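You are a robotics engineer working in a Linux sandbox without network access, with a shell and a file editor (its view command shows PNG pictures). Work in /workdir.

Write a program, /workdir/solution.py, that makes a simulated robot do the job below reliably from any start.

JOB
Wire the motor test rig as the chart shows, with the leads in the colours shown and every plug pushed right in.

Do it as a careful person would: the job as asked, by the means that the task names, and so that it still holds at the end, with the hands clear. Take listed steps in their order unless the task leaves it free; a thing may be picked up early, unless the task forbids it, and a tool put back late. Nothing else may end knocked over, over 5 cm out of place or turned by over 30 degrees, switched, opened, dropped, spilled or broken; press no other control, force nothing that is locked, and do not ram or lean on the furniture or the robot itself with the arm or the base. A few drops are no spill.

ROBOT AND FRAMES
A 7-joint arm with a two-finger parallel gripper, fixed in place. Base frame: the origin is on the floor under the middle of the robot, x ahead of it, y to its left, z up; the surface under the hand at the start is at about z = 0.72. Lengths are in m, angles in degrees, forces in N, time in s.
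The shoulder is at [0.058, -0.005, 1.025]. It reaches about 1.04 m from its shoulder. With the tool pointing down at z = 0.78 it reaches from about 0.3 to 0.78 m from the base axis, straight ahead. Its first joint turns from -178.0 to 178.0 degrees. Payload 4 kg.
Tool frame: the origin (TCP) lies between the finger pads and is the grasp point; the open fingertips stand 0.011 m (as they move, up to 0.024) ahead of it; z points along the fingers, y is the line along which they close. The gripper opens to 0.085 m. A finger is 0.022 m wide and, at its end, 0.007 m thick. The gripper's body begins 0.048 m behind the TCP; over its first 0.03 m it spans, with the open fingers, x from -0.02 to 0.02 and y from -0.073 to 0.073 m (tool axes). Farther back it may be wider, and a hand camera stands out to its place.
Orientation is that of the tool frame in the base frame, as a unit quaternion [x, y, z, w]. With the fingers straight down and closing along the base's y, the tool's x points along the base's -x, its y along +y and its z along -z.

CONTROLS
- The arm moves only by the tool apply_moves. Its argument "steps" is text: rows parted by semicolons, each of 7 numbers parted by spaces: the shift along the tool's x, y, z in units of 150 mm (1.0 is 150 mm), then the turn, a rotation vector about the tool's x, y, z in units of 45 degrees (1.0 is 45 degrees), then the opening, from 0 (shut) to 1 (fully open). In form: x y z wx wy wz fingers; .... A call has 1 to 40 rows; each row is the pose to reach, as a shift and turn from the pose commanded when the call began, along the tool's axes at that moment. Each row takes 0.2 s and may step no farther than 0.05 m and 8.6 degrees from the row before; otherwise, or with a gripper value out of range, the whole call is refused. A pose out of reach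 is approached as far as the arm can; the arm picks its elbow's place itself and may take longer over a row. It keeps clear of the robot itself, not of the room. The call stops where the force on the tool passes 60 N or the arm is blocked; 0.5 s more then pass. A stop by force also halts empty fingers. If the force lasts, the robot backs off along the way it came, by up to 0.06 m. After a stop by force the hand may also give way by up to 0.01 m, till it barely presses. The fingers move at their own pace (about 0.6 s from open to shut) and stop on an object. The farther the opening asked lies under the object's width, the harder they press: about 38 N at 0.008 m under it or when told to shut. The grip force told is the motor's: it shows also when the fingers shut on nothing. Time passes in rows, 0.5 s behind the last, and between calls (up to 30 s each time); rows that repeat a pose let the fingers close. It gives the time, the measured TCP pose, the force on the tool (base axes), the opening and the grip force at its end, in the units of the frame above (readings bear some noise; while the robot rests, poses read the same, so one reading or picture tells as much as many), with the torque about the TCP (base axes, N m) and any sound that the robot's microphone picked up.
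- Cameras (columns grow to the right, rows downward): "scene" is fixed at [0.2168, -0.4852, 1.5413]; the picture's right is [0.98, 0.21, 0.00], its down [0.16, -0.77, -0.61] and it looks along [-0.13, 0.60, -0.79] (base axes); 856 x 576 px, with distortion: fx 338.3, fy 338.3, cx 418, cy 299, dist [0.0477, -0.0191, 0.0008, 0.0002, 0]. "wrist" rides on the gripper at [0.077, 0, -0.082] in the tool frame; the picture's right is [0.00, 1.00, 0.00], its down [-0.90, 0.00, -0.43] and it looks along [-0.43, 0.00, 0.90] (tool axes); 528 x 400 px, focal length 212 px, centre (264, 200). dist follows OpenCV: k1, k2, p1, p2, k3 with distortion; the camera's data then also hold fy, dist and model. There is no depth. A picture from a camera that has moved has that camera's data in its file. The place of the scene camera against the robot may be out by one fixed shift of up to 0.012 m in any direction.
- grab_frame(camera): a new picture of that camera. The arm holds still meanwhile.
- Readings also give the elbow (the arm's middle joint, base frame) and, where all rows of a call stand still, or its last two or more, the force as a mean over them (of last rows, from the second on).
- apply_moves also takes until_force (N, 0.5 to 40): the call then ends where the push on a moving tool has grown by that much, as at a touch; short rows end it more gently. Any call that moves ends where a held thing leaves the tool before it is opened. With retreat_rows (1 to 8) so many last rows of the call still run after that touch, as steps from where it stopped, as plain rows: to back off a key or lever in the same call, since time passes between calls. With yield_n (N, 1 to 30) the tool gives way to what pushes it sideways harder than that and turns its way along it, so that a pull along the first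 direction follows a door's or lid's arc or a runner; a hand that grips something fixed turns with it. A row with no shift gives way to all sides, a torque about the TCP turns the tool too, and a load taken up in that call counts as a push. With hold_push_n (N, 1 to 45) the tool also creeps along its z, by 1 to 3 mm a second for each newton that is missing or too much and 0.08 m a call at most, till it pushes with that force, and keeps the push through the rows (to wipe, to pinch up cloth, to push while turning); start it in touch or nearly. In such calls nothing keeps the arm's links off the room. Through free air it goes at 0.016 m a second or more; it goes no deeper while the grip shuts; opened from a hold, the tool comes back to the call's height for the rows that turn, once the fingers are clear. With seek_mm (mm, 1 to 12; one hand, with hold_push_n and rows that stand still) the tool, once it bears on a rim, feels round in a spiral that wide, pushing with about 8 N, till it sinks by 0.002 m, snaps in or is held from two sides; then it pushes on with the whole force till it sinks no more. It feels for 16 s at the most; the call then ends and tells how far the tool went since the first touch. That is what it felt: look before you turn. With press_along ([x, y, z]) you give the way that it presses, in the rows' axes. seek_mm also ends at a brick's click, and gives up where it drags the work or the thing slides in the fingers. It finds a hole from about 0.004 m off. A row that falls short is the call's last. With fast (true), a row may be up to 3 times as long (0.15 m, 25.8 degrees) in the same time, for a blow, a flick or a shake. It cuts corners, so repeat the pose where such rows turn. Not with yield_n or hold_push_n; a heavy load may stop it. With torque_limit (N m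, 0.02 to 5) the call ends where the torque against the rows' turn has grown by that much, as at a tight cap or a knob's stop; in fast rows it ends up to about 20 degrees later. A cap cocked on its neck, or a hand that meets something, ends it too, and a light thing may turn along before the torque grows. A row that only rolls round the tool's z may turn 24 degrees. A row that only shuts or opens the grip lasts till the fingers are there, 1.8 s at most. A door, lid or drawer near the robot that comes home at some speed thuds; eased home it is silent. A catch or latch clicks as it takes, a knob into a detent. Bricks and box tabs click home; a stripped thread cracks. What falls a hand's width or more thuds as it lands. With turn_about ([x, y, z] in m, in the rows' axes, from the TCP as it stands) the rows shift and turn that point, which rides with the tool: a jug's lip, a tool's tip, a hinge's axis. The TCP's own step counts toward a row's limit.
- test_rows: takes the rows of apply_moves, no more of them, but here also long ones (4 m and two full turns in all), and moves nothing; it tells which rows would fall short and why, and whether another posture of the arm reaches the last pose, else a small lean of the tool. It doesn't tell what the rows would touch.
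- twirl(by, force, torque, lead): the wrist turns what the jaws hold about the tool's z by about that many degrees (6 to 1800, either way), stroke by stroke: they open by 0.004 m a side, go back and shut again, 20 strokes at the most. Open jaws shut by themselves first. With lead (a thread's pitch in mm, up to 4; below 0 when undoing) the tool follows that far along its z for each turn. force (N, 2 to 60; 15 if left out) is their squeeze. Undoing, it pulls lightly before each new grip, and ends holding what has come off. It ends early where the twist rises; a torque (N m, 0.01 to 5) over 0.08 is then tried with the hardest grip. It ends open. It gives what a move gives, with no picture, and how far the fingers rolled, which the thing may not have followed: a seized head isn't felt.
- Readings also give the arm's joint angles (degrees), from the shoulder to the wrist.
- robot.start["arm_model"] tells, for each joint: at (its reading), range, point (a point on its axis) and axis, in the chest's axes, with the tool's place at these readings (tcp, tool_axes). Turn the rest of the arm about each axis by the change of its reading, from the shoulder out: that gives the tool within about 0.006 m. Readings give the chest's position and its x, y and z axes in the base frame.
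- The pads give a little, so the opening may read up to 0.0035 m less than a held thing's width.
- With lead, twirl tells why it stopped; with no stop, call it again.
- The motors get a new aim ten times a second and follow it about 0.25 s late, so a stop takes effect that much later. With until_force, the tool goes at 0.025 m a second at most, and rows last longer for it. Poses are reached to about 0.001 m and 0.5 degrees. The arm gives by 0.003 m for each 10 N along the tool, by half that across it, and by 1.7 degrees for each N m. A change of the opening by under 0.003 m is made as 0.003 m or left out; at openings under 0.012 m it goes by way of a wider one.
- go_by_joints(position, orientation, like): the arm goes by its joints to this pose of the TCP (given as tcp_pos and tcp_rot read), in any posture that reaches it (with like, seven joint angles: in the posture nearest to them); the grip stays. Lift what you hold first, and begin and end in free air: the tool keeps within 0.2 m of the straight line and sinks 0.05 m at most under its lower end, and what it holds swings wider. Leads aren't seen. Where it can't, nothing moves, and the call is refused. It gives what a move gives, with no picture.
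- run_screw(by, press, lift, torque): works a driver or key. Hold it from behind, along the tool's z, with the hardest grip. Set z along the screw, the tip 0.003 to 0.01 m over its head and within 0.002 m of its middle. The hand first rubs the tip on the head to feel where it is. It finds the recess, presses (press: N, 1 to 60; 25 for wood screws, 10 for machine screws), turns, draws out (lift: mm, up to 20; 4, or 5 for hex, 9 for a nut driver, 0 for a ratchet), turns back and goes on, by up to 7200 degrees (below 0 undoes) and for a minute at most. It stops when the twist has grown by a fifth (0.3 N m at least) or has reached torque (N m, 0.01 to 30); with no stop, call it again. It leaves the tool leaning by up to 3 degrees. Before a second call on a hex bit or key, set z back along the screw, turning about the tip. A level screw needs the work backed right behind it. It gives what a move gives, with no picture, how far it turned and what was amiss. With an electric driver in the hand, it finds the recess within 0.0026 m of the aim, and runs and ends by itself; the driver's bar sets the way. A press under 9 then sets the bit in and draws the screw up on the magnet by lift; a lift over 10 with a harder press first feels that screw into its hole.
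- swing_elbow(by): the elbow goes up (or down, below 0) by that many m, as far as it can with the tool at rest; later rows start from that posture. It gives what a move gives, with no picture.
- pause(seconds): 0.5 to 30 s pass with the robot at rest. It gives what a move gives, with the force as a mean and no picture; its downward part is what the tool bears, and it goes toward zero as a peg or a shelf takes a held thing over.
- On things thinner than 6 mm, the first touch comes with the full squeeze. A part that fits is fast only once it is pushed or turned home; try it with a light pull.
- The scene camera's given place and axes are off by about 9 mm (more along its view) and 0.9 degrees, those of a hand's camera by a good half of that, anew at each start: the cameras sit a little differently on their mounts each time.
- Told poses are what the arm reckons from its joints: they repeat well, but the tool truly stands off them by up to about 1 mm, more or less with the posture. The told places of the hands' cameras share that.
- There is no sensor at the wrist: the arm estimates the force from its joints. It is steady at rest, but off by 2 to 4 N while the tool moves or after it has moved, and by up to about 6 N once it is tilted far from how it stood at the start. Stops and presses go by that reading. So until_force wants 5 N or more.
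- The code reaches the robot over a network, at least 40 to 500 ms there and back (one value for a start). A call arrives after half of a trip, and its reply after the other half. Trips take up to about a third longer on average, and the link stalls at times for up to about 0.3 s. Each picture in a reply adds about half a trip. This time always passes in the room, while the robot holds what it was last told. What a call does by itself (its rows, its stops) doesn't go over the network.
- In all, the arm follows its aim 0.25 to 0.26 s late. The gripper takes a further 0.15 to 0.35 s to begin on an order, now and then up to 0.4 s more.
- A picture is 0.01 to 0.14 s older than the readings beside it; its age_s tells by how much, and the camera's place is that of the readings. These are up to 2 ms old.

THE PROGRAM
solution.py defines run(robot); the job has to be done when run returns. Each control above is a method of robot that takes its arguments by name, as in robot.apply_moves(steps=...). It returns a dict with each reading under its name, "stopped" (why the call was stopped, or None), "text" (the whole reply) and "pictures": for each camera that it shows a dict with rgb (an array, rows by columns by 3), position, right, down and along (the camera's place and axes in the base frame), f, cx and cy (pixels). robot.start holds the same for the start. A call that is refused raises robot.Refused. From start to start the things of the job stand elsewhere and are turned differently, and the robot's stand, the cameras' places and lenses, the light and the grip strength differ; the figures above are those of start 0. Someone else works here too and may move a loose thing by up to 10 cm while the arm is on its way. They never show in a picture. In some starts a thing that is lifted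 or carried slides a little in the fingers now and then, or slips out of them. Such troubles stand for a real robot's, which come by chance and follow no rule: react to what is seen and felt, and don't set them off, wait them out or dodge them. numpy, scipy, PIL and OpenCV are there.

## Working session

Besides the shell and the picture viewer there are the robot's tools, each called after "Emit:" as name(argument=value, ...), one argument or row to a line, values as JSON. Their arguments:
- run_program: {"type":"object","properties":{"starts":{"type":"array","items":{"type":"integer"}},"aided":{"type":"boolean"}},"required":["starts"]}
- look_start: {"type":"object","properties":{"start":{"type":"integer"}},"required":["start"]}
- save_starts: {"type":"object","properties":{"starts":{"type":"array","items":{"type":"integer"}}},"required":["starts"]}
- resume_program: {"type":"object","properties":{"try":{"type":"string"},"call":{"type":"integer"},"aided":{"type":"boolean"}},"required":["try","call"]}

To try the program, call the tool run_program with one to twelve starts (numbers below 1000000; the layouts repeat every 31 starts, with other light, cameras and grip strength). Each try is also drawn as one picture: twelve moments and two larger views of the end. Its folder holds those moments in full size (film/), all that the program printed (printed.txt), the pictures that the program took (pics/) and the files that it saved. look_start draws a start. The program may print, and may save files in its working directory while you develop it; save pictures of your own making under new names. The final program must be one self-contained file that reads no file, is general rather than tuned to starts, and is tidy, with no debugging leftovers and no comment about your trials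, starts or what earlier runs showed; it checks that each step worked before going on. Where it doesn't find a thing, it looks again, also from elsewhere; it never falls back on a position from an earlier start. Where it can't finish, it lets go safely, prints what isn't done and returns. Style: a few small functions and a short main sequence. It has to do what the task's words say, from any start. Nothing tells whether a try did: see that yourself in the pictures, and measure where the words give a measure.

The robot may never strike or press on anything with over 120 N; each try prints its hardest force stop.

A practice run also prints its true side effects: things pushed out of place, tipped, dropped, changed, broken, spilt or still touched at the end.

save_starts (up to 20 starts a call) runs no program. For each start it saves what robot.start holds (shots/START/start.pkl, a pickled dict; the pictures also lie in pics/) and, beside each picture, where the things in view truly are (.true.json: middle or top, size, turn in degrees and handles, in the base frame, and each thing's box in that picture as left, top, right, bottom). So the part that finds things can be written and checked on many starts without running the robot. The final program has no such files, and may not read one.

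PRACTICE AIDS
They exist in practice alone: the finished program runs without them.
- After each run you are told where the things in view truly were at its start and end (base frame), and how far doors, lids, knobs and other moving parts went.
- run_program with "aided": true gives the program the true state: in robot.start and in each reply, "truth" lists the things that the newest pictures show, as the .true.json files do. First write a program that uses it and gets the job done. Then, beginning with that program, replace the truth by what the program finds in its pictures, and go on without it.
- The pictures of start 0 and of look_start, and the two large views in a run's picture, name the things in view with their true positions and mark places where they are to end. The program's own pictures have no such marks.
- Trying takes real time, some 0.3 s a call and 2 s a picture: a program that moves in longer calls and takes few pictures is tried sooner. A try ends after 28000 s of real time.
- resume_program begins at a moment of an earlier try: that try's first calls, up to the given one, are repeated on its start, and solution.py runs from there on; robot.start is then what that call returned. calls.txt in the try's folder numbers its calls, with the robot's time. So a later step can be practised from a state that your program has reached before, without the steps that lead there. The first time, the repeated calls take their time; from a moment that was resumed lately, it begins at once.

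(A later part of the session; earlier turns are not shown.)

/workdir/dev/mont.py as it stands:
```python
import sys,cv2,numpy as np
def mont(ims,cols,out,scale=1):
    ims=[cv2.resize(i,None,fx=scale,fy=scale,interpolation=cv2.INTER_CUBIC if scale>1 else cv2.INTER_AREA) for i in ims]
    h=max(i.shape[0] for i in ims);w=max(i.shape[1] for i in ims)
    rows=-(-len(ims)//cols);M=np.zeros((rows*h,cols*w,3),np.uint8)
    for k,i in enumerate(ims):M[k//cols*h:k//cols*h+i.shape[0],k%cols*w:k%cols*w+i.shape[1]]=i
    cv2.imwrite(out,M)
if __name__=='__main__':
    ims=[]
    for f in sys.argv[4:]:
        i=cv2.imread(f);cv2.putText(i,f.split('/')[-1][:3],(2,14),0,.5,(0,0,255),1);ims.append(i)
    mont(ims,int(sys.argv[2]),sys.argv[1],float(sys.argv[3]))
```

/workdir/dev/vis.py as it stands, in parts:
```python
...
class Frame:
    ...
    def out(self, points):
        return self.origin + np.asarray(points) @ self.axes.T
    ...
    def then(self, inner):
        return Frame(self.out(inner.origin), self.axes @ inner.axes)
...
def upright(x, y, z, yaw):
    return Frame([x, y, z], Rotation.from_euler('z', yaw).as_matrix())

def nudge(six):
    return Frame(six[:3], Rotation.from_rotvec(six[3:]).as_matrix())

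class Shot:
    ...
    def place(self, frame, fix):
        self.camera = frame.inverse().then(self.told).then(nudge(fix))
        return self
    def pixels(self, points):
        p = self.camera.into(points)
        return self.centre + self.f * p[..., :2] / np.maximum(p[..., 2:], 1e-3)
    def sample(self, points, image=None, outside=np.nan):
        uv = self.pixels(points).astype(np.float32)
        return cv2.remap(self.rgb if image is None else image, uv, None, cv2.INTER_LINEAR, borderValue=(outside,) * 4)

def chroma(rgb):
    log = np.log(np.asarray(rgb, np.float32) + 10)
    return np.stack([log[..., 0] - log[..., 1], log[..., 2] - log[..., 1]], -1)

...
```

```bash
cd /workdir; cat > dev/t4.py <<'E'
import sys,pickle,time;sys.path.insert(0,'dev')
from vis import *
from mont import mont
np.set_printoptions(precision=4,suppress=True,linewidth=220)
cal=pickle.load(open('dev/cal.pkl','rb'))
C={2:[(166,12),(406,51),(342,192),(186,159)],4:[(124,8),(364,20),(326,169),(167,160)],6:[(126,46),(361,1),(345,149),(192,187)],8:[(151,29),(392,36),(346,180),(188,174)],15:[(208,41),(441,15),(390,160),(237,184)],17:[(125,38),(367,37),(334,178),(177,186)],20:[(132,43),(364,10),(343,155),(189,184)],30:[(208,38),(450,44),(385,184),(226,183)]}
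shots={}
for s in C:
    o,B,S=pickle.load(open(f'runs/007_start{s}/shots.pkl','rb'));x=cal[s]
    shots[s]=Shot(S[2]).place(upright(*x[6:10]),x[:6])
def card(g,p):
    return upright(p[0],p[1],-.019+g[3],p[2]).then(nudge([0,0,0,-g[2],0,0]))
def res(x):
    g=x[:4];out=[]
    for k,s in enumerate(C):
        P=np.array([[-.5,0,1],[.5,0,1],[.5,0,0],[-.5,0,0]])*[g[0],0,g[1]]
        out.append((shots[s].pixels(card(g,x[4+3*k:7+3*k]).out(P))-C[s]).ravel())
    return np.concatenate(out+[[g[3]*1e4]])
r=least_squares(res,np.r_[.4,.3,.2,0,[0,.2,0]*len(C)],loss='soft_l1');x=r.x
print(x[:4],x[4:].reshape(-1,3),r.fun.std())
ims=[]
for k,s in enumerate(C):
    X,Z=np.meshgrid(np.arange(-.25,.25,.001),np.arange(.35,-.02,-.001))
    ims.append(shots[s].sample(card(x[:4],x[4+3*k:7+3*k]).out(np.stack([X,0*X,Z],-1)),outside=0)[...,::-1].astype(np.uint8))
mont(ims,3,'v/a.png')
cv2.imwrite('v/b.png',cv2.resize(np.mean(ims,0).astype(np.uint8),None,fx=2,fy=2,interpolation=cv2.INTER_CUBIC))
E
python dev/t4.py
```

```text
[ 0.4267  0.3041  0.5308 -0.    ] [[-0.0107  0.1684 -0.2353]
 [-0.0507  0.1978 -0.0684]
 [ 0.015   0.1966  0.2712]
 [ 0.0014  0.1618 -0.0469]
 [ 0.1386  0.1822  0.1842]
 [-0.0244  0.1601  0.0433]
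 [ 0.0109  0.1921  0.2028]
 [ 0.1138  0.1543 -0.0168]] 0.8081464433225604
```

View /workdir/v/b.png

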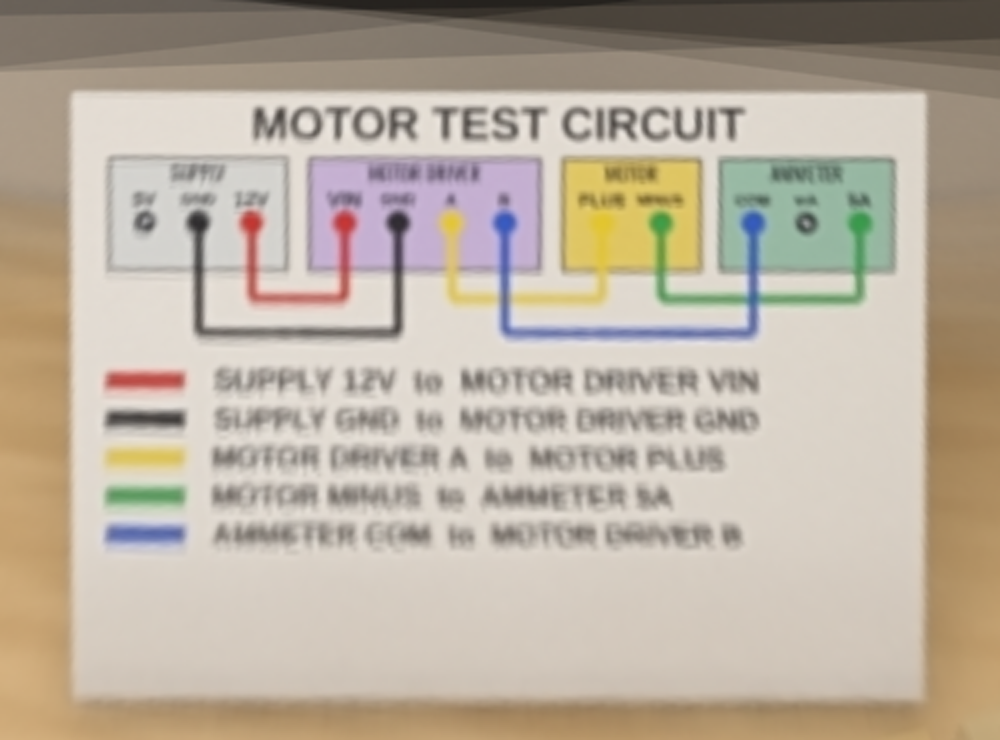

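```bash
cd /workdir; cat >> dev/t4.py <<'E'
T={'red':[2,3],'black':[1,4],'yellow':[5,7],'green':[8,11],'blue':[6,9],'none':[0,10]}
def st(v,w):
    v=np.median(v.reshape(-1,3),0);return np.r_[chroma(v)-chroma(w),v.max()/w.max()]
for c in T:
    print(c,'chart',*[np.round(st(np.array([im[115:130,int(round(250+SOCKET_X[k]*667+.3)),::-1] for k in T[c]]).astype(float),np.median(im[165:175,150:400,::-1].reshape(-1,3),0)),2) for im in ims])
PL={'green':(-.084,.001),'red':(-.084,-.031),'yellow':(-.084,-.105),'blue':(.084,-.031),'black':(.084,-.105),'wood':(.35,-.05),'shadow':(0,-.11)}
tops=[]
for c,(u,v) in PL.items():
    row=[]
    for s in cal:
        o,B,S=pickle.load(open(f'runs/007_start{s}/shots.pkl','rb'));x=cal[s]
        sh=Shot(S[3]).place(upright(*x[6:10]),x[:6])
        X,Y=np.meshgrid(np.arange(-.4,.4,.001),np.arange(.0,-.3,-.001))
        top=sh.sample(np.stack([X,Y,0*X+.005],-1),outside=0)
        if c=='green':tops.append(top[...,::-1].astype(np.uint8))
        w=np.median(top[20:230,120:680].reshape(-1,3),0)
        i,j=int((.08-v)*1000),int((u+.398)*1000)
        row.append(np.round(st(top[i-4:i+5,j-10:j+10],w),2))
        if c=='green':print(w)
    print(c,*row)
mont(tops,2,'v/a.png')
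E
python dev/t4.py | tail -23
```

```text
red chart [0.85 0.14 0.72] [0.64 0.07 0.82] [0.59 0.16 0.86] [0.68 0.12 0.78] [0.54 0.12 0.85] [0.9  0.16 0.79] [0.65 0.16 0.76] [0.56 0.05 0.82]
black chart [0.1  0.18 0.25] [0.15 0.14 0.4 ] [0.07 0.17 0.49] [0.13 0.15 0.35] [0.08 0.18 0.47] [0.07 0.19 0.25] [0.02 0.18 0.39] [0.1  0.18 0.44]
yellow chart [ 0.11 -1.07  1.01] [ 0.08 -0.66  1.  ] [ 0.1  -0.85  1.02] [ 0.11 -0.78  1.  ] [ 0.11 -0.8   1.02] [ 0.13 -1.09  1.04] [ 0.11 -0.81  0.98] [ 0.08 -0.7   1.  ]
green chart [-0.72 -0.59  0.69] [-0.45 -0.63  0.74] [-0.53 -0.61  0.68] [-0.47 -0.57  0.67] [-0.46 -0.57  0.68] [-0.69 -0.55  0.66] [-0.53 -0.59  0.67] [-0.4  -0.52  0.7 ]
blue chart [-0.39  0.6   0.74] [-0.22  0.5   0.77] [-0.39  0.5   0.82] [-0.26  0.56  0.69] [-0.25  0.4   0.78] [-0.35  0.58  0.76] [-0.43  0.55  0.82] [-0.29  0.42  0.75]
none chart [-0.21 -0.07  0.87] [-0.17 -0.1   0.9 ] [-0.22 -0.08  0.82] [-0.17 -0.06  0.8 ] [-0.23 -0.09  0.81] [-0.2  -0.08  0.84] [-0.21 -0.07  0.83] [-0.16 -0.08  0.84]
[169.2754 169.7188 168.9917]
[203.0269 197.7939 190.2065]
[163.9648 163.4062 175.7573]
[169.9375 161.2188 155.5801]
[163.2759 161.4883 167.6948]
[142.5166 140.375  145.9766]
[172.564  179.5312 193.2969]
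[196.4492 193.7188 190.1562]
[152.6016 145.9136 139.9844]
[195.9375 190.5649 187.5596]
green [-0.82 -0.64  0.95] [-0.76 -0.59  0.94] [-0.78 -0.58  0.92] [-0.76 -0.58  0.96] [-0.75 -0.57  0.95] [-0.85 -0.61  0.92] [-0.76 -0.57  0.91] [-0.82 -0.6   1.  ] [-0.77 -0.59  0.94] [-0.76 -0.59  0.98]
red [ 1.11 -0.1   1.13] [ 1.02 -0.09  1.11] [ 0.95 -0.04  1.13] [ 1.01 -0.06  1.18] [ 0.97 -0.03  1.16] [ 1.14 -0.04  1.11] [ 1.01 -0.04  1.04] [ 1.02 -0.05  1.17] [ 1.01 -0.07  1.18] [ 0.97 -0.07  1.18]
yellow [ 0.15 -1.17  1.21] [ 0.11 -1.    1.17] [ 0.15 -1.02  1.17] [ 0.14 -1.03  1.32] [ 0.16 -0.96  1.19] [ 0.15 -1.16  1.25] [ 0.16 -1.04  1.15] [ 0.13 -1.12  1.18] [ 0.14 -1.06  1.24] [ 0.13 -1.02  1.19]
blue [-0.44  0.67  1.17] [-0.36  0.6   1.05] [-0.36  0.6   1.09] [-0.37  0.64  1.09] [-0.33  0.63  1.13] [-0.41  0.67  1.15] [-0.37  0.63  1.12] [-0.42  0.63  1.1 ] [-0.38  0.62  1.01] [-0.32  0.57  1.06]
black [0.03 0.01 0.24] [0.03 0.01 0.3 ] [0.   0.02 0.3 ] [0.02 0.   0.31] [0.01 0.02 0.32] [-0.01  0.05  0.27] [0.01 0.04 0.31] [0.02 0.   0.29] [ 0.03 -0.01  0.28] [0.01 0.02 0.31]
wood [ 0.15 -0.32  1.21] [ 0.18 -0.35  1.08] [ 0.18 -0.35  0.96] [ 0.15 -0.32  1.11] [ 0.19 -0.36  0.99] [ 0.16 -0.32  1.17] [ 0.15 -0.31  0.98] [ 0.19 -0.37  1.06] [ 0.18 -0.35  1.12] [ 0.15 -0.3   1.16]
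shadow [ 0.   -0.01  0.84] [ 0.   -0.    0.82] [ 0.   -0.01  0.8 ] [-0.01  0.    0.93] [-0.    0.    0.84] [-0.    0.01  0.85] [ 0.   -0.01  0.88] [-0.01  0.01  0.8 ] [-0.01  0.01  0.79] [-0.01  0.01  0.79]
```

View /workdir/v/a.png

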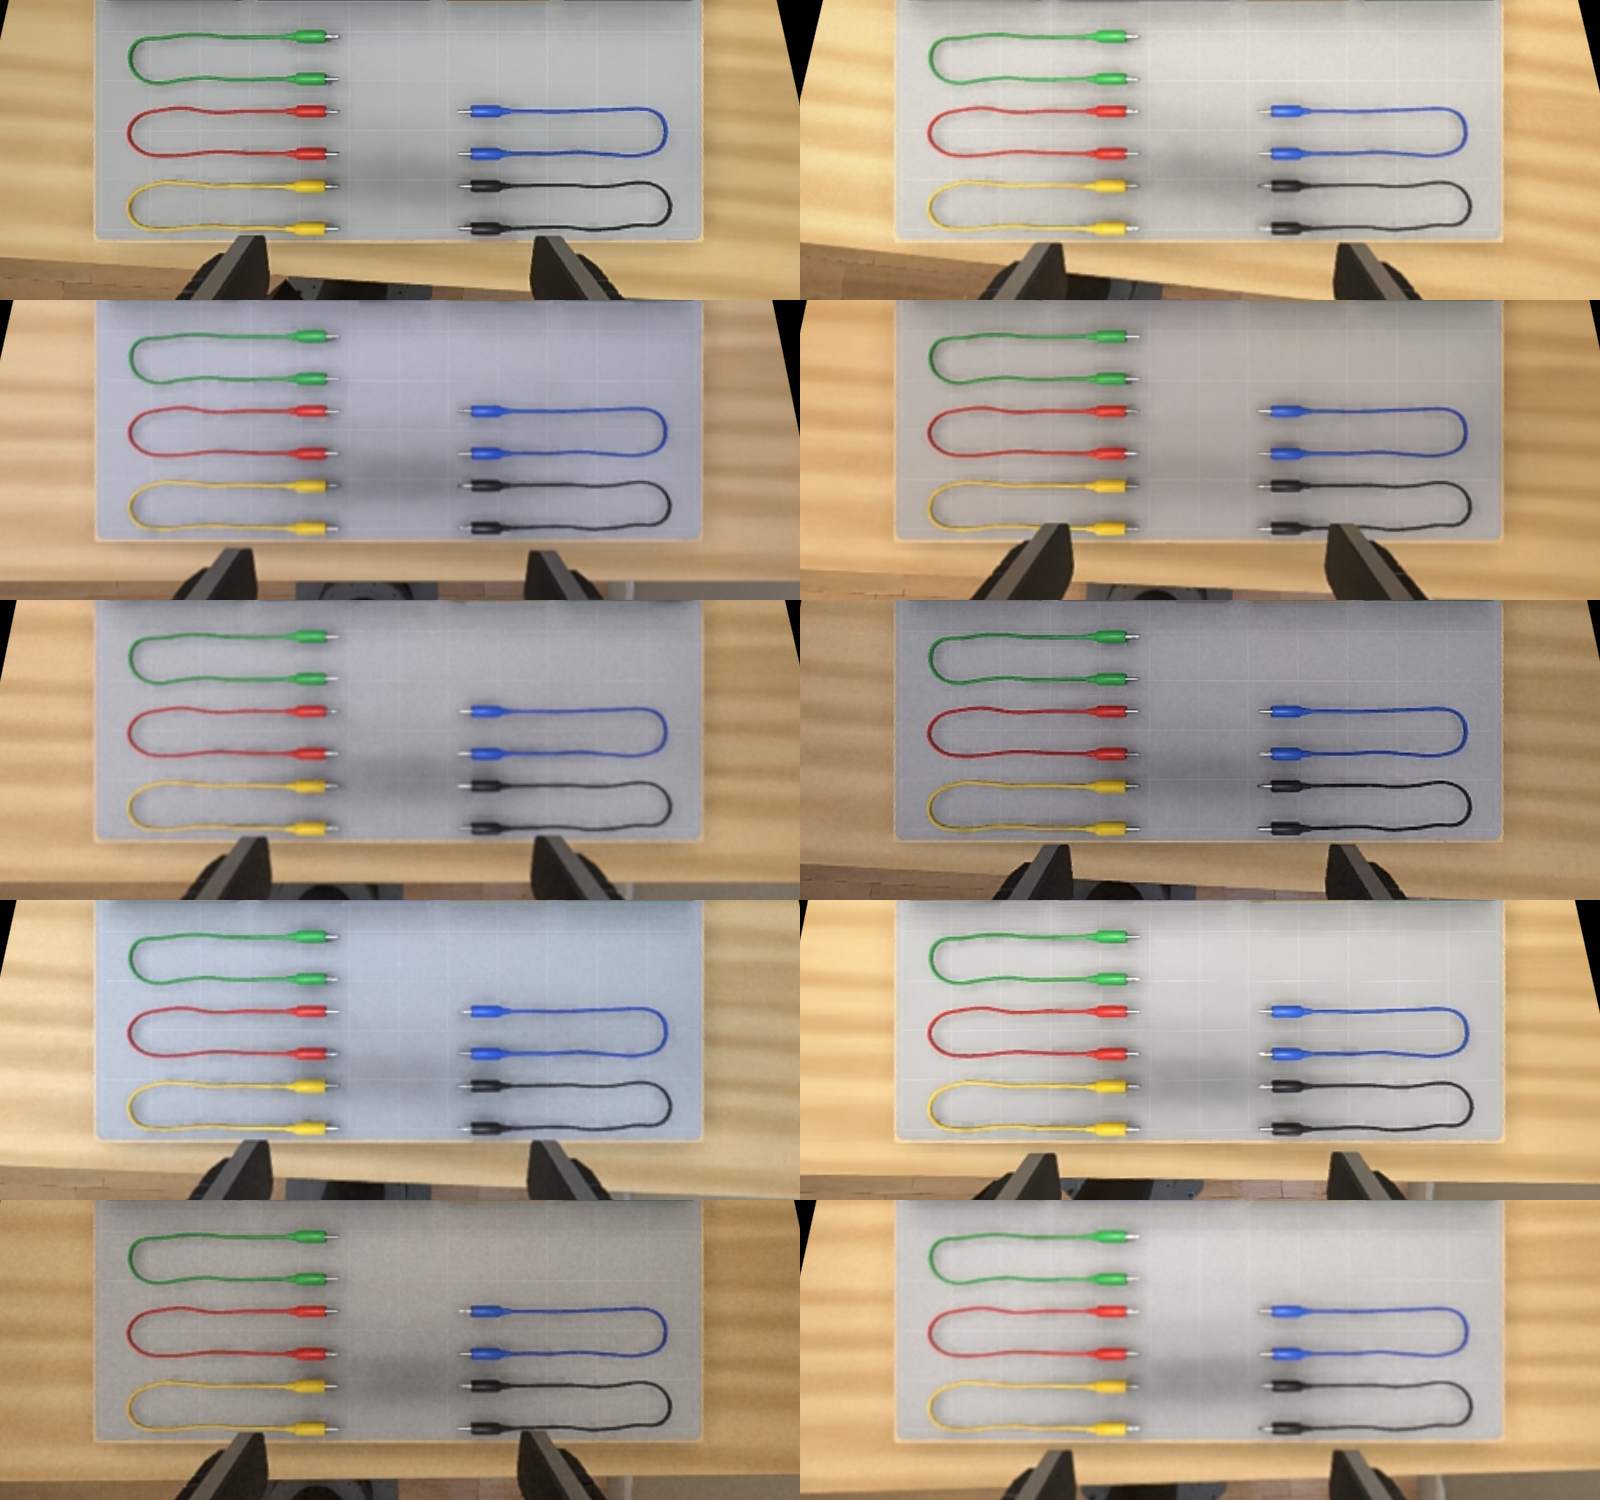

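```bash
cd /workdir; ls runs/005_start0 runs/005_start0/film; cat runs/005_start0/calls.txt | cut -c1-150 | head -40; python - <<'E'
import cv2,glob,sys
sys.path.insert(0,'dev')
from mont import mont
f=sorted(glob.glob('runs/007_start15/film/*'))
print(f,cv2.imread(f[0]).shape)
mont([cv2.imread(x) for x in f[5:11]],2,'v/a.png',1)
E
```

```text
runs/005_start0:
calls.txt
film
film.png
pics
printed.txt
shots.pkl
solution.py

runs/005_start0/film:
00_0s.png
01_7s.png
02_18s.png
03_20s.png
04_29s.png
05_34s.png
06_40s.png
07_47s.png
08_50s.png
09_56s.png
10_64s.png
11_64s.png
1 4.0 s apply_moves
2 7.0 s apply_moves
3 8.0 s apply_moves
4 8.0 s grab_frame
5 9.4 s apply_moves
6 10.2 s apply_moves
7 10.3 s grab_frame
8 11.6 s apply_moves
9 11.7 s grab_frame
10 13.1 s apply_moves
11 13.2 s grab_frame
12 16.2 s apply_moves
13 16.3 s grab_frame
14 17.3 s apply_moves
15 17.4 s grab_frame
16 17.5 s grab_frame
17 18.9 s apply_moves
18 19.7 s apply_moves
19 19.7 s grab_frame
20 19.9 s grab_frame
21 20.7 s apply_moves
22 21.4 s apply_moves
23 22.2 s apply_moves
24 23.0 s apply_moves
25 23.7 s apply_moves
26 24.5 s apply_moves
27 25.3 s apply_moves
28 26.1 s apply_moves
29 26.9 s apply_moves
30 27.7 s apply_moves
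31 28.4 s apply_moves
32 28.5 s grab_frame
33 28.6 s grab_frame
34 30.7 s apply_moves
35 30.8 s grab_frame
36 32.0 s apply_moves
37 32.0 s grab_frame
38 34.0 s apply_moves
39 34.1 s grab_frame
40 34.2 s grab_frame
['runs/007_start15/film/00_0s.png', 'runs/007_start15/film/01_0s.png', 'runs/007_start15/film/02_0s.png', 'runs/007_start15/film/03_9s.png', 'runs/007_start15/film/04_15s.png', 'runs/007_start15/film/05_15s.png', 'runs/007_start15/film/06_24s.png', 'runs/007_start15/film/07_24s.png', 'runs/007_start15/film/08_31s.png', 'runs/007_start15/film/09_36s.png', 'runs/007_start15/film/10_36s.png', 'runs/007_start15/film/11_40s.png'] (400, 640, 3)
```

View /workdir/v/a.png

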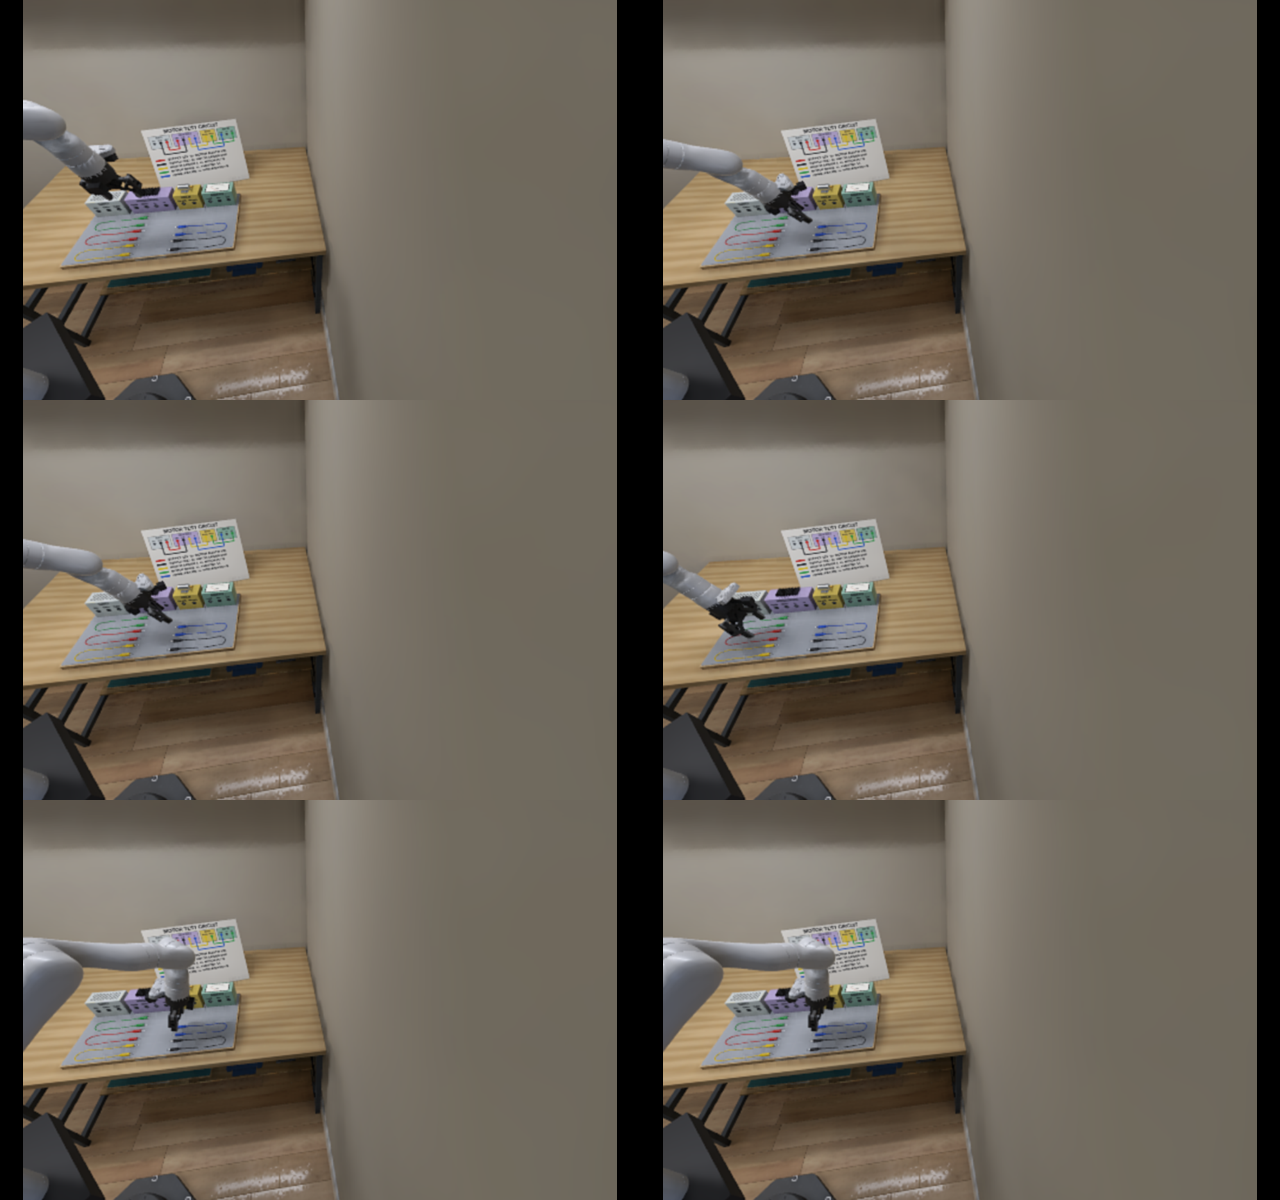

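```bash
cd /workdir; python - <<'E'
import pickle,numpy as np
from scipy.spatial.transform import Rotation as R
for k in range(31):
    s=pickle.load(open(f'shots/{k}/start.pkl','rb'));p=s['tcp_pos'];M=R.from_quat(s['tcp_rot']).as_matrix()
    print(k,'r %.2f az %.0f z %.2f head %.0f tilt %.0f'%(np.hypot(p[0],p[1]),np.degrees(np.arctan2(p[1],p[0])),p[2],np.degrees(np.arctan2(M[1,0],M[0,0])),np.degrees(np.arccos(-M[2,2]))),np.round(s['joint angles']).astype(int).tolist())
E
```

```text
0 r 0.46 az 17 z 1.11 head 180 tilt 0 [-22, 22, -62, 79, 19, 90, 142]
1 r 0.38 az 62 z 1.14 head 180 tilt 0 [70, 5, 0, 85, 0, 90, 110]
2 r 0.42 az 45 z 1.11 head 180 tilt 0 [51, 10, -1, 84, 0, 86, 128]
3 r 0.46 az 12 z 1.04 head 180 tilt 0 [-32, 28, -69, 91, 26, 79, 140]
4 r 0.43 az 58 z 1.12 head 180 tilt 0 [64, 11, -1, 81, 0, 88, 115]
5 r 0.45 az -0 z 1.11 head 180 tilt 0 [-50, 31, -86, 82, 31, 94, 148]
6 r 0.46 az 12 z 1.07 head -180 tilt 0 [-31, 25, -67, 86, 23, 84, 144]
7 r 0.43 az 3 z 1.10 head 180 tilt 0 [-52, 35, -96, 87, 35, 96, 139]
8 r 0.48 az 9 z 1.06 head 180 tilt 0 [-34, 33, -76, 83, 32, 88, 139]
9 r 0.46 az 83 z 1.06 head 180 tilt 0 [91, 20, 1, 78, 0, 82, 90]
10 r 0.38 az 9 z 1.13 head 180 tilt 0 [-59, 24, -100, 89, 24, 95, 140]
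11 r 0.42 az 74 z 1.05 head 180 tilt 0 [80, 14, -4, 89, 1, 76, 97]
12 r 0.38 az 67 z 1.09 head -180 tilt 0 [75, 6, 0, 91, 0, 83, 105]
13 r 0.46 az 52 z 1.06 head 180 tilt 0 [57, 16, -2, 84, 0, 80, 121]
14 r 0.46 az 30 z 1.12 head 180 tilt 0 [23, 14, -14, 78, 3, 89, 143]
15 r 0.46 az 37 z 1.04 head 180 tilt 0 [36, 16, -8, 90, 2, 74, 136]
16 r 0.38 az 66 z 1.12 head 180 tilt 0 [75, 6, 0, 87, 0, 87, 105]
17 r 0.44 az -4 z 1.06 head 180 tilt 0 [119, -40, 80, 94, 40, 93, 141]
18 r 0.46 az 82 z 1.03 head -180 tilt 0 [88, 21, -2, 83, 1, 76, 90]
19 r 0.45 az 31 z 1.14 head 180 tilt 0 [26, 13, -11, 75, 2, 93, 143]
20 r 0.46 az -2 z 1.10 head 180 tilt 0 [52, 33, 95, 84, -33, 98, -140]
21 r 0.46 az -2 z 1.03 head 180 tilt 0 [52, 36, 93, 95, -36, 88, -137]
22 r 0.46 az -4 z 1.07 head -180 tilt 0 [50, 34, 94, 89, -34, 93, -138]
23 r 0.46 az -6 z 1.06 head 180 tilt 0 [48, 34, 92, 91, -34, 91, -135]
24 r 0.46 az 41 z 1.08 head 180 tilt 0 [43, 15, -4, 84, 1, 82, 133]
25 r 0.46 az 3 z 1.04 head 180 tilt 0 [-43, 28, -72, 91, 27, 81, 149]
26 r 0.38 az 73 z 1.14 head 180 tilt 0 [81, 7, -1, 82, 0, 91, 98]
27 r 0.44 az 39 z 1.07 head -180 tilt 0 [45, 11, 0, 89, 0, 80, 135]
28 r 0.42 az 74 z 1.12 head 180 tilt 0 [86, 13, 5, 78, -1, 90, 99]
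29 r 0.38 az 64 z 1.09 head -180 tilt 0 [72, 6, -1, 92, 0, 82, 107]
30 r 0.46 az -12 z 1.05 head 180 tilt 0 [18, 15, 42, 91, -10, 78, -155]
```

```bash
cd /workdir; cat > dev/core.py <<'E'
"""Wires the motor test rig as its chart shows, guided by the hand camera.

Places are in the rig's frame: the origin is at the foot of the socket faces, x runs along them,
y into them and z up from the mat. A heading is a turn about z from +y, in degrees.
"""
import itertools

import cv2
import numpy as np
from scipy.optimize import least_squares, minimize
from scipy.spatial.transform import Rotation

UP = np.array([0.0, 0.0, 1.0])
MAT_HEIGHT = 0.739

SOCKET_NAMES = ['supply 5V', 'supply GND', 'supply 12V', 'driver VIN', 'driver GND', 'driver A',
                'driver B', 'motor PLUS', 'motor MINUS', 'ammeter COM', 'ammeter mA', 'ammeter 5A']
SOCKETS = np.array([[x, 0, 0.037] for x in (-.2667, -.2267, -.1867, -.1168, -.0767, -.0367,
                                            .0032, .0762, .1202, .1892, .2292, .2692)])
UNITS = [((-0.295, 0, 0), (0.295, 0.09, 0.084)), ((-0.115, 0.012, 0), (0.13, 0.09, 0.117))]
RADIUS, HALF_BODY, PIN = 0.0065, 0.015, 0.013
LEAD_TINTS = {'red': (1.0, -0.03), 'yellow': (0.14, -1.05), 'green': (-0.78, -0.6),
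              'blue': (-0.37, 0.63), 'black': None}
GREY, PURPLE, YELLOW, TEAL = (0, 0), (0.17, 0.29), (0.14, -0.92), (-0.38, -0.17)

FULL_OPENING, PLUG_OPENING = 0.085, 0.024
FINGERTIP = np.array([0.011, 0, 0.024])
OVERVIEW = (0, -0.19, 0.26)
ROUNDS = 30


class Trouble(Exception):
    """A step did not work."""


# ---------------------------------------------------------------- geometry

class Frame:
    def __init__(self, origin, axes):
        self.origin, self.axes = np.array(origin, float), np.array(axes, float)

    def out(self, points):
        return self.origin + np.asarray(points) @ self.axes.T

    def into(self, points):
        return (np.asarray(points) - self.origin) @ self.axes

    def then(self, inner):
        return Frame(self.out(inner.origin), self.axes @ inner.axes)

    def inverse(self):
        return Frame(-self.origin @ self.axes, self.axes.T)

    def shifted(self, by):
        return Frame(self.origin + by, self.axes)


def turn(axis, degrees):
    return Rotation.from_euler(axis, degrees, degrees=True).as_matrix()


def upright(x, y, z, heading):
    return Frame([x, y, z], turn('z', heading))


def tool_pose(point, heading, lean):
    """Fingers down, tipped by lean toward the heading, with the camera on that side."""
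    return Frame(point, turn('z', heading) @ turn('x', lean) @ [[0, 1, 0], [1, 0, 0], [0, 0, -1]])


def bearing(vector):
    return np.degrees(np.arctan2(-vector[0], vector[1]))


def wrap(degrees):
    return (degrees + 180) % 360 - 180


def grid(xs, ys, zs):
    return np.array(list(itertools.product(xs, ys, zs)), float)


def sheet(xs, ys, z):
    x, y = np.meshgrid(xs, ys)
    return np.stack([x, y, np.full_like(x, z)], -1)


# ---------------------------------------------------------------- pictures

def tint(rgb):
    """Colour without brightness: red and blue against green."""
    log = np.log(rgb + 10)
    return log[..., [0, 2]] - log[..., [1]]


class Shot:
    """A picture of the hand camera, and where that stood."""

    def __init__(self, picture):
        self.rgb = picture['rgb'].astype(np.float32)
        axes = np.column_stack([picture[k] for k in ('right', 'down', 'along')])
        self.told = self.camera = Frame(picture['position'], Rotation.from_matrix(axes).as_matrix())
        self.f, self.centre = picture['f'], np.array([picture['cx'], picture['cy']]) - 0.5

    def place(self, rig, mount_error):
        error = Frame(mount_error[:3], Rotation.from_rotvec(mount_error[3:]).as_matrix())
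        self.camera = rig.inverse().then(self.told).then(error)
        return self

    def pixels(self, points):
        p = self.camera.into(points)
        return self.centre + self.f * p[..., :2] / np.maximum(p[..., 2:], 1e-3)

    def sample(self, image, points, outside=0.0):
        pixels = np.atleast_2d(self.pixels(points).astype(np.float32))
        values = cv2.remap(image, pixels.reshape(-1, *pixels.shape[-2:]), None, cv2.INTER_LINEAR,
                           borderValue=(outside,) * 4)
        return values.reshape(np.shape(points)[:-1] + image.shape[2:])

    def lead_maps(self, plain_points):
        """For each lead's colour, how much each pixel has of it, against a plain grey ground."""
        plain = np.nanmedian(self.sample(self.rgb, plain_points, np.nan), 0)
        tints, light = tint(self.rgb) - tint(plain), (self.rgb / plain).max(-1)
        maps = {}
        for colour, want in LEAD_TINTS.items():
            if want is None:
                amount = (0.62 - light - 0.3 * np.linalg.norm(tints, axis=-1)) / 0.25
            else:
                along, across = tints @ want, tints @ (want[1], -want[0])
                amount = ((along - np.abs(across)) / np.dot(want, want) - 0.25) / 0.35
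            maps[colour] = np.clip(amount, 0, 1).astype(np.float32)
        return maps


MAT_POINTS = grid(np.linspace(-0.28, 0.28, 29), np.linspace(-0.22, -0.02, 11), [0])
RIG_PATCHES = [
    (GREY, grid([-.25, -.03, .03, .25], [-.02, -.095, -.17], [0])),
    (PURPLE, np.vstack([grid([-.12, .01], [.02, .055], [.084]), grid([-.1, -.055, -.01], [0], [.02])])),
    (YELLOW, np.vstack([grid([.06, .135], [.015, .06], [.084]), grid([.075, .12], [0], [.02])])),
    (TEAL, np.vstack([grid([.173, .285], [.04], [.084]), grid([.19, .23, .27], [0], [.02])]))]

CHART_TILT = turn('x', 59.6).T
CHART_SCALE = 0.667
CHART_PATCHES = [(colour, points @ CHART_TILT) for colour, points in [
    (GREY, np.vstack([grid([-.203, .204], [.16, .22, .26, .295], [0]), grid([-.1, .026, .15], [.279], [0]),
                      grid([.026], [.225, .26], [0])])),
    (PURPLE, grid([-.091, -.038, .016], [.22, .267], [0])),
    (YELLOW, grid([.036, .066, .096], [.22, .267], [0])),
    (TEAL, grid([.114, .14, .192], [.22, .267], [0]))]]


def likeness(shot, tints, patches, poses):
    """How well the picture shows a thing's coloured patches at each pose (x, y, z, heading): 0 to 1."""
    c, s = np.cos(np.radians(poses[:, 3:])), np.sin(np.radians(poses[:, 3:]))
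    seen = [shot.sample(tints, poses[:, None, :3] + np.stack([c * x - s * y, s * x + c * y, 0 * c + z], -1), 9)
            for x, y, z in (points.T for _, points in patches)]
    cast = np.clip(np.median(seen[0], 1, keepdims=True), -0.4, 0.4)
    score = 1
    for (want, _), tints_there in zip(patches, seen):
        misfit = ((tints_there - cast - want) ** 2).sum(-1) / (0.05 + 0.35 * np.hypot(*want)) ** 2
        score = score * (0.05 + np.exp(-misfit / 2).mean(1))
    return score ** (1 / len(patches)) - 0.05


def locate(shot, patches, pose, reach, swing, step):
    """The best pose within reach (m) and swing (degrees) of the given one, coarse to fine, and its likeness."""
    tints = tint(cv2.GaussianBlur(shot.rgb, (0, 0), 1))
    for _ in range(3):
        shifts = np.arange(-reach, reach + step / 2, step)
        places = grid(shifts, shifts, [0])
        trials = [pose + np.column_stack([places, np.full(len(places), angle)])
                  for angle in np.arange(-swing, swing + 1e-3, 300 * step)]
        scores = np.concatenate([likeness(shot, tints, patches, poses) for poses in trials])
        pose = np.vstack(trials)[scores.argmax()]
        reach, swing, step = 2 * step, 600 * step, step / 3
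    return pose, scores.max()


def spot_discs(shot):
    """The pixels of the dark discs on the socket faces."""
    step, edge = 0.0005, 24
    points = sheet(np.arange(-0.34, 0.34, step), np.arange(-0.015, 0.09, step), 0)[..., [0, 2, 1]]
    face = shot.sample(shot.rgb.max(-1), points, np.nan)
    r = np.hypot(*np.mgrid[-edge:edge + 1, -edge:edge + 1]) * step
    disc = np.clip((r - 0.008) / 0.001, -0.5, 0.5) + 0.2 * np.exp(-((r - 0.0028) / 0.001) ** 2)
    match = np.pad(cv2.matchTemplate(np.nan_to_num(face), disc.astype(np.float32), cv2.TM_CCOEFF_NORMED), edge)
    whole = cv2.erode(np.isfinite(face).astype(np.uint8), np.ones((2 * edge + 5,) * 2)) > 0
    spots = []
    for i, j in np.argwhere(whole & (match > 0.75) & (match == cv2.dilate(match, np.ones((edge, edge))))):
        near = np.s_[i - 8:i + 9, j - 8:j + 9]
        weight = np.maximum(match[near] - match[i, j] + 0.04, 0)
        spots.append(np.tensordot(weight, points[near], 2) / weight.sum())
    return shot.pixels(np.reshape(spots, (-1, 3)))


def see_sockets(shot, empty, slack):
    """The pixels of those empty sockets that show, all shifted alike by at most slack."""
    spots = spot_discs(shot)
    if not len(spots):
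        return {}
    span = np.linspace(-slack, slack, 15)
    places = SOCKETS[empty] + grid(span, span, span[::2] / 2)[:, None]
    misses = np.linalg.norm(shot.pixels(places)[:, :, None] - spots, axis=-1)
    best = misses[np.minimum(misses.min(2), 4).sum(1).argmin()]
    return {socket: spots[miss.argmin()] for socket, miss in zip(empty, best) if miss.min() < 3}


def read_wires(shot):
    """The chart's wiring as {socket: colour}, or None if the picture does not show it clearly."""
    pose, score = locate(shot, CHART_PATCHES, np.array([0, 0.2, -0.019, 0]), 0.3, 48, 0.01)
    if score < 0.5:
        return None
    chart = upright(*pose)
    maps = shot.lead_maps(chart.out(CHART_PATCHES[0][1]))
    strip = sheet(np.linspace(-0.007, 0.007, 15), np.linspace(0.217, 0.235, 10), 0)
    wiring = {}
    for socket, (x, _, _) in enumerate(SOCKETS):
        points = chart.out((strip + [CHART_SCALE * x, 0, 0]) @ CHART_TILT)
        amounts = {colour: shot.sample(image, points).mean(0).max() for colour, image in maps.items()}
        wires = [colour for colour in amounts if amounts[colour] > 0.35]
        if wires:
            wiring[socket] = max(wires, key=lambda colour: (colour != 'yellow', amounts[colour]))
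    return wiring if sorted(wiring.values()) == sorted(2 * list(LEAD_TINTS)) else None


def plug_weights(points):
    """Weights that add up to 1 over a plug of the sought colour with its pin toward +y."""
    side, along = np.abs(points[..., 0]), points[..., 1]
    body = (side < RADIUS) & (np.abs(along) < HALF_BODY)
    tail = (along < -HALF_BODY) & (along > -0.027) & (side < 0.003)
    flanks = (side > RADIUS) & (side < 0.011) & (along > -0.022) & (along < HALF_BODY)
    front = (along > HALF_BODY) & (along < 0.023) & (side < RADIUS)
    return sum(weight * part / part.sum() for weight, part in
               ((0.75, body), (0.25, tail), (-0.5, flanks), (-0.5, front))).astype(np.float32)


def see_plugs(shot, image, centre, reach):
    """The plugs of one colour that lie within reach of the centre, the clearest first."""
    span = np.arange(-0.03, 0.0305, 0.001)
    points = sheet(np.arange(-reach, reach, 0.001), np.arange(-reach, reach, 0.001), 0) + [*centre[:2], RADIUS]
    top = shot.sample(image, points) * (points[..., 1] < -0.002)
    headings = np.arange(-180, 180, 10)
    scores = np.array([cv2.filter2D(top, -1, plug_weights(sheet(span, span, 0) @ turn('z', heading)))
                       for heading in headings])
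    best = scores.max(0)
    outline = sheet(np.arange(-0.01125, 0.0115, 0.0005), np.arange(-0.02725, 0.0235, 0.0005), 0)
    weights, plugs = plug_weights(outline), []
    while best.max() > 0.55 and len(plugs) < 2:
        i, j = np.unravel_index(best.argmax(), best.shape)
        guess = np.array([*points[i, j, :2], headings[scores[:, i, j].argmax()]])
        x, y, heading = minimize(
            lambda p: -(shot.sample(image, upright(p[0], p[1], RADIUS, p[2]).out(outline)) * weights).sum(),
            guess, method='Nelder-Mead',
            options={'initial_simplex': guess + np.vstack([np.zeros(3), np.diag([0.001, 0.001, 4])])}).x
        plugs.append(upright(x, y, RADIUS, heading))
        best[(np.abs(plugs[-1].into(points))[..., :2] < [0.011, 0.03]).all(-1)] = 0
    return plugs


def plug_shows_in(shot, image, socket):
    """Whether a plug of this colour stands in the socket."""
    body = grid([-0.002, 0, 0.002], np.linspace(-0.027, -0.008, 10), [0])
    return shot.sample(image, SOCKETS[socket] + body).mean() > 0.6
E
cat > dev/t5.py <<'E'
import sys,pickle,time;sys.path.insert(0,'dev')
from core import *
np.set_printoptions(precision=1,suppress=True,linewidth=220)
cal=pickle.load(open('dev/cal.pkl','rb'))
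for s in cal:
    o,B,S=pickle.load(open(f'runs/007_start{s}/shots.pkl','rb'));x=cal[s];rig=upright(*x[6:9],np.degrees(x[9]))
    t=time.time();sh=Shot(S[1]);p,sc=locate(sh,RIG_PATCHES,np.array([*sh.camera.origin[:2],.739,0]),.5,180,.02)
    print(s,(p[:3]-x[6:9])*1000,round(p[3]-np.degrees(x[9]),1),round(sc,2),round(time.time()-t,1))
    sh=Shot(S[2]).place(rig,x[:6]);t=time.time()
    p,sc=locate(sh,CHART_PATCHES,np.array([0,.2,-.019,0]),.3,48,.01)
    print('  chart',p*[1000,1000,1000,1],round(sc,2),read_wires(sh),round(time.time()-t,1))
    sh=Shot(S[3]).place(rig,x[:6]);maps=sh.lead_maps(MAT_POINTS);t=time.time()
    print('  ',*[(c[:2],[np.r_[p.origin[:2]*1000,bearing(p.axes[:,1])].round(0).tolist() for p in see_plugs(sh,maps[c],[0,-.1],.36)]) for c in maps],round(time.time()-t,1))
E
python dev/t5.py
```

```text
2 [ 8.1 -0.7  0.7] -0.0 0.71 0.6
  chart [-12.2 166.7 -19.  -13.7] 0.68 {1: 'black', 2: 'red', 3: 'red', 4: 'black', 5: 'yellow', 6: 'blue', 7: 'yellow', 8: 'green', 9: 'blue', 11: 'green'} 0.9
   ('re', [[-88.0, -111.0, -90.0], [-88.0, -153.0, -90.0]]) ('ye', [[-88.0, -185.0, -90.0], [-88.0, -228.0, -90.0]]) ('gr', [[-89.0, -36.0, -90.0], [-89.0, -79.0, -89.0]]) ('bl', [[84.0, -111.0, 90.0], [84.0, -154.0, 91.0]]) ('bl', [[84.0, -185.0, 90.0], [83.0, -228.0, 90.0]]) 3.6
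4 [14.7 -3.5 -0.2] -0.0 0.52 0.6
  chart [-52.2 198.9 -19.   -4.3] 0.6 None 0.9
   ('re', [[-89.0, -111.0, -90.0], [-89.0, -153.0, -90.0]]) ('ye', [[-88.0, -227.0, -90.0], [-88.0, -185.0, -91.0]]) ('gr', [[-88.0, -36.0, -89.0], [-88.0, -79.0, -90.0]]) ('bl', [[85.0, -111.0, 90.0], [85.0, -153.0, 91.0]]) ('bl', [[85.0, -185.0, 90.0], [85.0, -227.0, 90.0]]) 3.8
6 [-5.6 -5.1  0.8] 0.2 0.71 0.7
  chart [ 14.4 195.6 -19.   15.7] 0.65 None 1.0
   ('re', [[-88.0, -153.0, -90.0], [-88.0, -110.0, -89.0]]) ('ye', [[-88.0, -227.0, -90.0], [-88.0, -185.0, -90.0]]) ('gr', [[-88.0, -36.0, -89.0], [-88.0, -78.0, -89.0]]) ('bl', [[85.0, -111.0, 91.0], [85.0, -153.0, 89.0]]) ('bl', [[85.0, -185.0, 90.0], [85.0, -227.0, 90.0]]) 3.9
8 [-1.  -2.9 -0. ] -0.2 0.77 0.7
  chart [  0.  164.4 -19.   -3. ] 0.67 None 1.0
   ('re', [[-89.0, -111.0, -90.0], [-89.0, -153.0, -90.0]]) ('ye', [[-88.0, -227.0, -90.0], [-88.0, -185.0, -90.0]]) ('gr', [[-89.0, -36.0, -90.0], [-88.0, -79.0, -89.0]]) ('bl', [[84.0, -111.0, 90.0], [85.0, -153.0, 90.0]]) ('bl', [[84.0, -185.0, 91.0], [84.0, -227.0, 91.0]]) 3.7
15 [2.4 0.8 1.1] -0.3 0.75 0.6
  chart [138.9 182.2 -19.   10.7] 0.65 None 0.9
   ('re', [[-88.0, -111.0, -89.0], [-89.0, -153.0, -91.0]]) ('ye', [[-89.0, -228.0, -90.0], [-88.0, -186.0, -91.0]]) ('gr', [[-89.0, -37.0, -91.0], [-89.0, -79.0, -90.0]]) ('bl', [[85.0, -153.0, 91.0], [85.0, -111.0, 91.0]]) ('bl', [[84.0, -185.0, 90.0], [85.0, -227.0, 90.0]]) 3.7
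17 [-12.2  -5.9   0.3] -0.1 0.76 0.6
  chart [-23.3 156.7 -19.    3. ] 0.67 {1: 'black', 2: 'red', 3: 'red', 4: 'black', 5: 'yellow', 6: 'blue', 7: 'yellow', 8: 'green', 9: 'blue', 11: 'green'} 0.9
   ('re', [[-88.0, -153.0, -90.0], [-88.0, -111.0, -90.0]]) ('ye', [[-88.0, -227.0, -90.0], [-88.0, -186.0, -91.0]]) ('gr', [[-88.0, -79.0, -90.0], [-88.0, -37.0, -90.0]]) ('bl', [[85.0, -153.0, 90.0], [84.0, -111.0, 90.0]]) ('bl', [[84.0, -185.0, 90.0], [84.0, -228.0, 90.0]]) 3.6
20 [-9.1  3.7  0.8] -0.1 0.71 0.6
  chart [ 11.1 192.2 -19.   12. ] 0.66 None 0.9
   ('re', [[-88.0, -153.0, -90.0], [-89.0, -111.0, -90.0]]) ('ye', [[-88.0, -227.0, -90.0], [-88.0, -186.0, -90.0]]) ('gr', [[-89.0, -37.0, -90.0], [-88.0, -79.0, -90.0]]) ('bl', [[85.0, -153.0, 90.0], [85.0, -111.0, 90.0]]) ('bl', [[84.0, -227.0, 90.0], [84.0, -185.0, 90.0]]) 3.5
22 [-5.   0.1 -0. ] -0.9 0.68 0.6
  chart [ 95.6 168.9 -19.    7.3] 0.59 None 0.9
   ('re', [[-87.0, -154.0, -91.0], [-88.0, -111.0, -89.0]]) ('ye', [[-88.0, -228.0, -90.0], [-88.0, -186.0, -91.0]]) ('gr', [[-88.0, -37.0, -91.0], [-88.0, -79.0, -90.0]]) ('bl', [[85.0, -111.0, 91.0], [86.0, -153.0, 90.0]]) ('bl', [[85.0, -185.0, 90.0], [85.0, -228.0, 90.0]]) 3.5
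25 [-7.8  1.6  0.5] -1.2 0.74 0.6
  chart [ 81.1 147.8 -19.    5.7] 0.65 None 0.9
   ('re', [[-88.0, -153.0, -90.0], [-88.0, -111.0, -90.0]]) ('ye', [[-88.0, -228.0, -90.0], [-89.0, -185.0, -90.0]]) ('gr', [[-89.0, -37.0, -91.0], [-89.0, -79.0, -90.0]]) ('bl', [[85.0, -153.0, 90.0], [85.0, -111.0, 90.0]]) ('bl', [[85.0, -185.0, 90.0], [85.0, -228.0, 90.0]]) 3.7
30 [-11.    7.7   2.6] 0.2 0.69 0.7
  chart [113.3 156.7 -19.   -1. ] 0.63 None 1.0
   ('re', [[-88.0, -154.0, -90.0], [-88.0, -111.0, -90.0]]) ('ye', [[-88.0, -228.0, -90.0], [-88.0, -186.0, -90.0]]) ('gr', [[-88.0, -36.0, -90.0], [-88.0, -79.0, -90.0]]) ('bl', [[85.0, -153.0, 90.0], [86.0, -111.0, 91.0]]) ('bl', [[85.0, -185.0, 90.0], [-134.0, -265.0, 7.0]]) 3.7
```

```bash
cd /workdir; cat > dev/t6.py <<'E'
import sys,pickle,time;sys.path.insert(0,'dev')
from core import *
from mont import mont
np.set_printoptions(precision=2,suppress=True,linewidth=220)
cal=pickle.load(open('dev/cal.pkl','rb'));ims=[]
for s in cal:
    o,B,S=pickle.load(open(f'runs/007_start{s}/shots.pkl','rb'));x=cal[s];rig=upright(*x[6:9],np.degrees(x[9]))
    shot=Shot(S[2]).place(rig,x[:6])
    pose,sc=locate(shot,CHART_PATCHES,np.array([0,.2,-.019,0]),.3,48,.01)
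    chart = upright(*pose)
    ims.append(shot.sample(shot.rgb,chart.out(sheet(np.arange(-.22,.22,.0006),np.arange(.3,.17,-.0006),0)@CHART_TILT))[...,::-1].astype(np.uint8))
    maps = shot.lead_maps(chart.out(CHART_PATCHES[0][1]))
    strip = sheet(np.linspace(-0.007, 0.007, 15), np.linspace(0.217, 0.235, 10), 0)
    A=np.array([[shot.sample(image, chart.out((strip + [CHART_SCALE * x, 0, 0]) @ CHART_TILT)).mean(0).max() for x in SOCKETS[:,0]] for image in maps.values()])
    if s in(4,6,22,15):print(s);print(A)
mont(ims,2,'v/a.png')
E
python dev/t6.py
```

```text
4
[[0.   0.   0.77 0.74 0.   0.   0.   0.   0.   0.   0.   0.  ]
 [0.   0.   0.   0.   0.   0.28 0.   1.   0.61 0.   0.   0.  ]
 [0.   0.   0.   0.   0.   0.   0.   0.   0.18 0.   0.   0.99]
 [0.   0.   0.   0.   0.   0.   0.52 0.   0.   0.89 0.   0.  ]
 [0.08 0.83 0.   0.   0.62 0.   0.   0.   0.   0.   0.04 0.  ]]
6
[[0.   0.   0.78 0.56 0.   0.   0.   0.   0.   0.   0.   0.  ]
 [0.   0.   0.   0.   0.   0.27 0.   1.   0.76 0.   0.   0.  ]
 [0.   0.   0.   0.   0.   0.   0.   0.   0.23 0.   0.   0.91]
 [0.   0.   0.   0.   0.   0.   0.84 0.   0.   0.99 0.   0.  ]
 [0.01 0.87 0.   0.   0.51 0.   0.   0.   0.   0.   0.06 0.  ]]
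15
[[0.   0.   0.57 0.37 0.   0.   0.   0.   0.   0.   0.   0.  ]
 [0.   0.   0.   0.   0.   0.11 0.   1.   0.81 0.   0.   0.  ]
 [0.   0.   0.   0.   0.   0.   0.   0.   0.12 0.   0.   0.73]
 [0.   0.   0.   0.   0.   0.   0.5  0.   0.   0.67 0.   0.  ]
 [0.01 0.7  0.   0.   0.3  0.   0.   0.   0.   0.   0.03 0.  ]]
22
[[0.   0.   0.8  0.93 0.   0.   0.   0.   0.   0.   0.   0.  ]
 [0.   0.   0.   0.   0.   0.53 0.   1.   0.69 0.   0.   0.  ]
 [0.   0.   0.   0.   0.   0.   0.   0.   0.2  0.   0.   0.99]
 [0.   0.   0.   0.   0.   0.   0.59 0.   0.   0.68 0.   0.  ]
 [0.13 0.89 0.   0.   0.73 0.   0.   0.   0.   0.   0.07 0.  ]]
```

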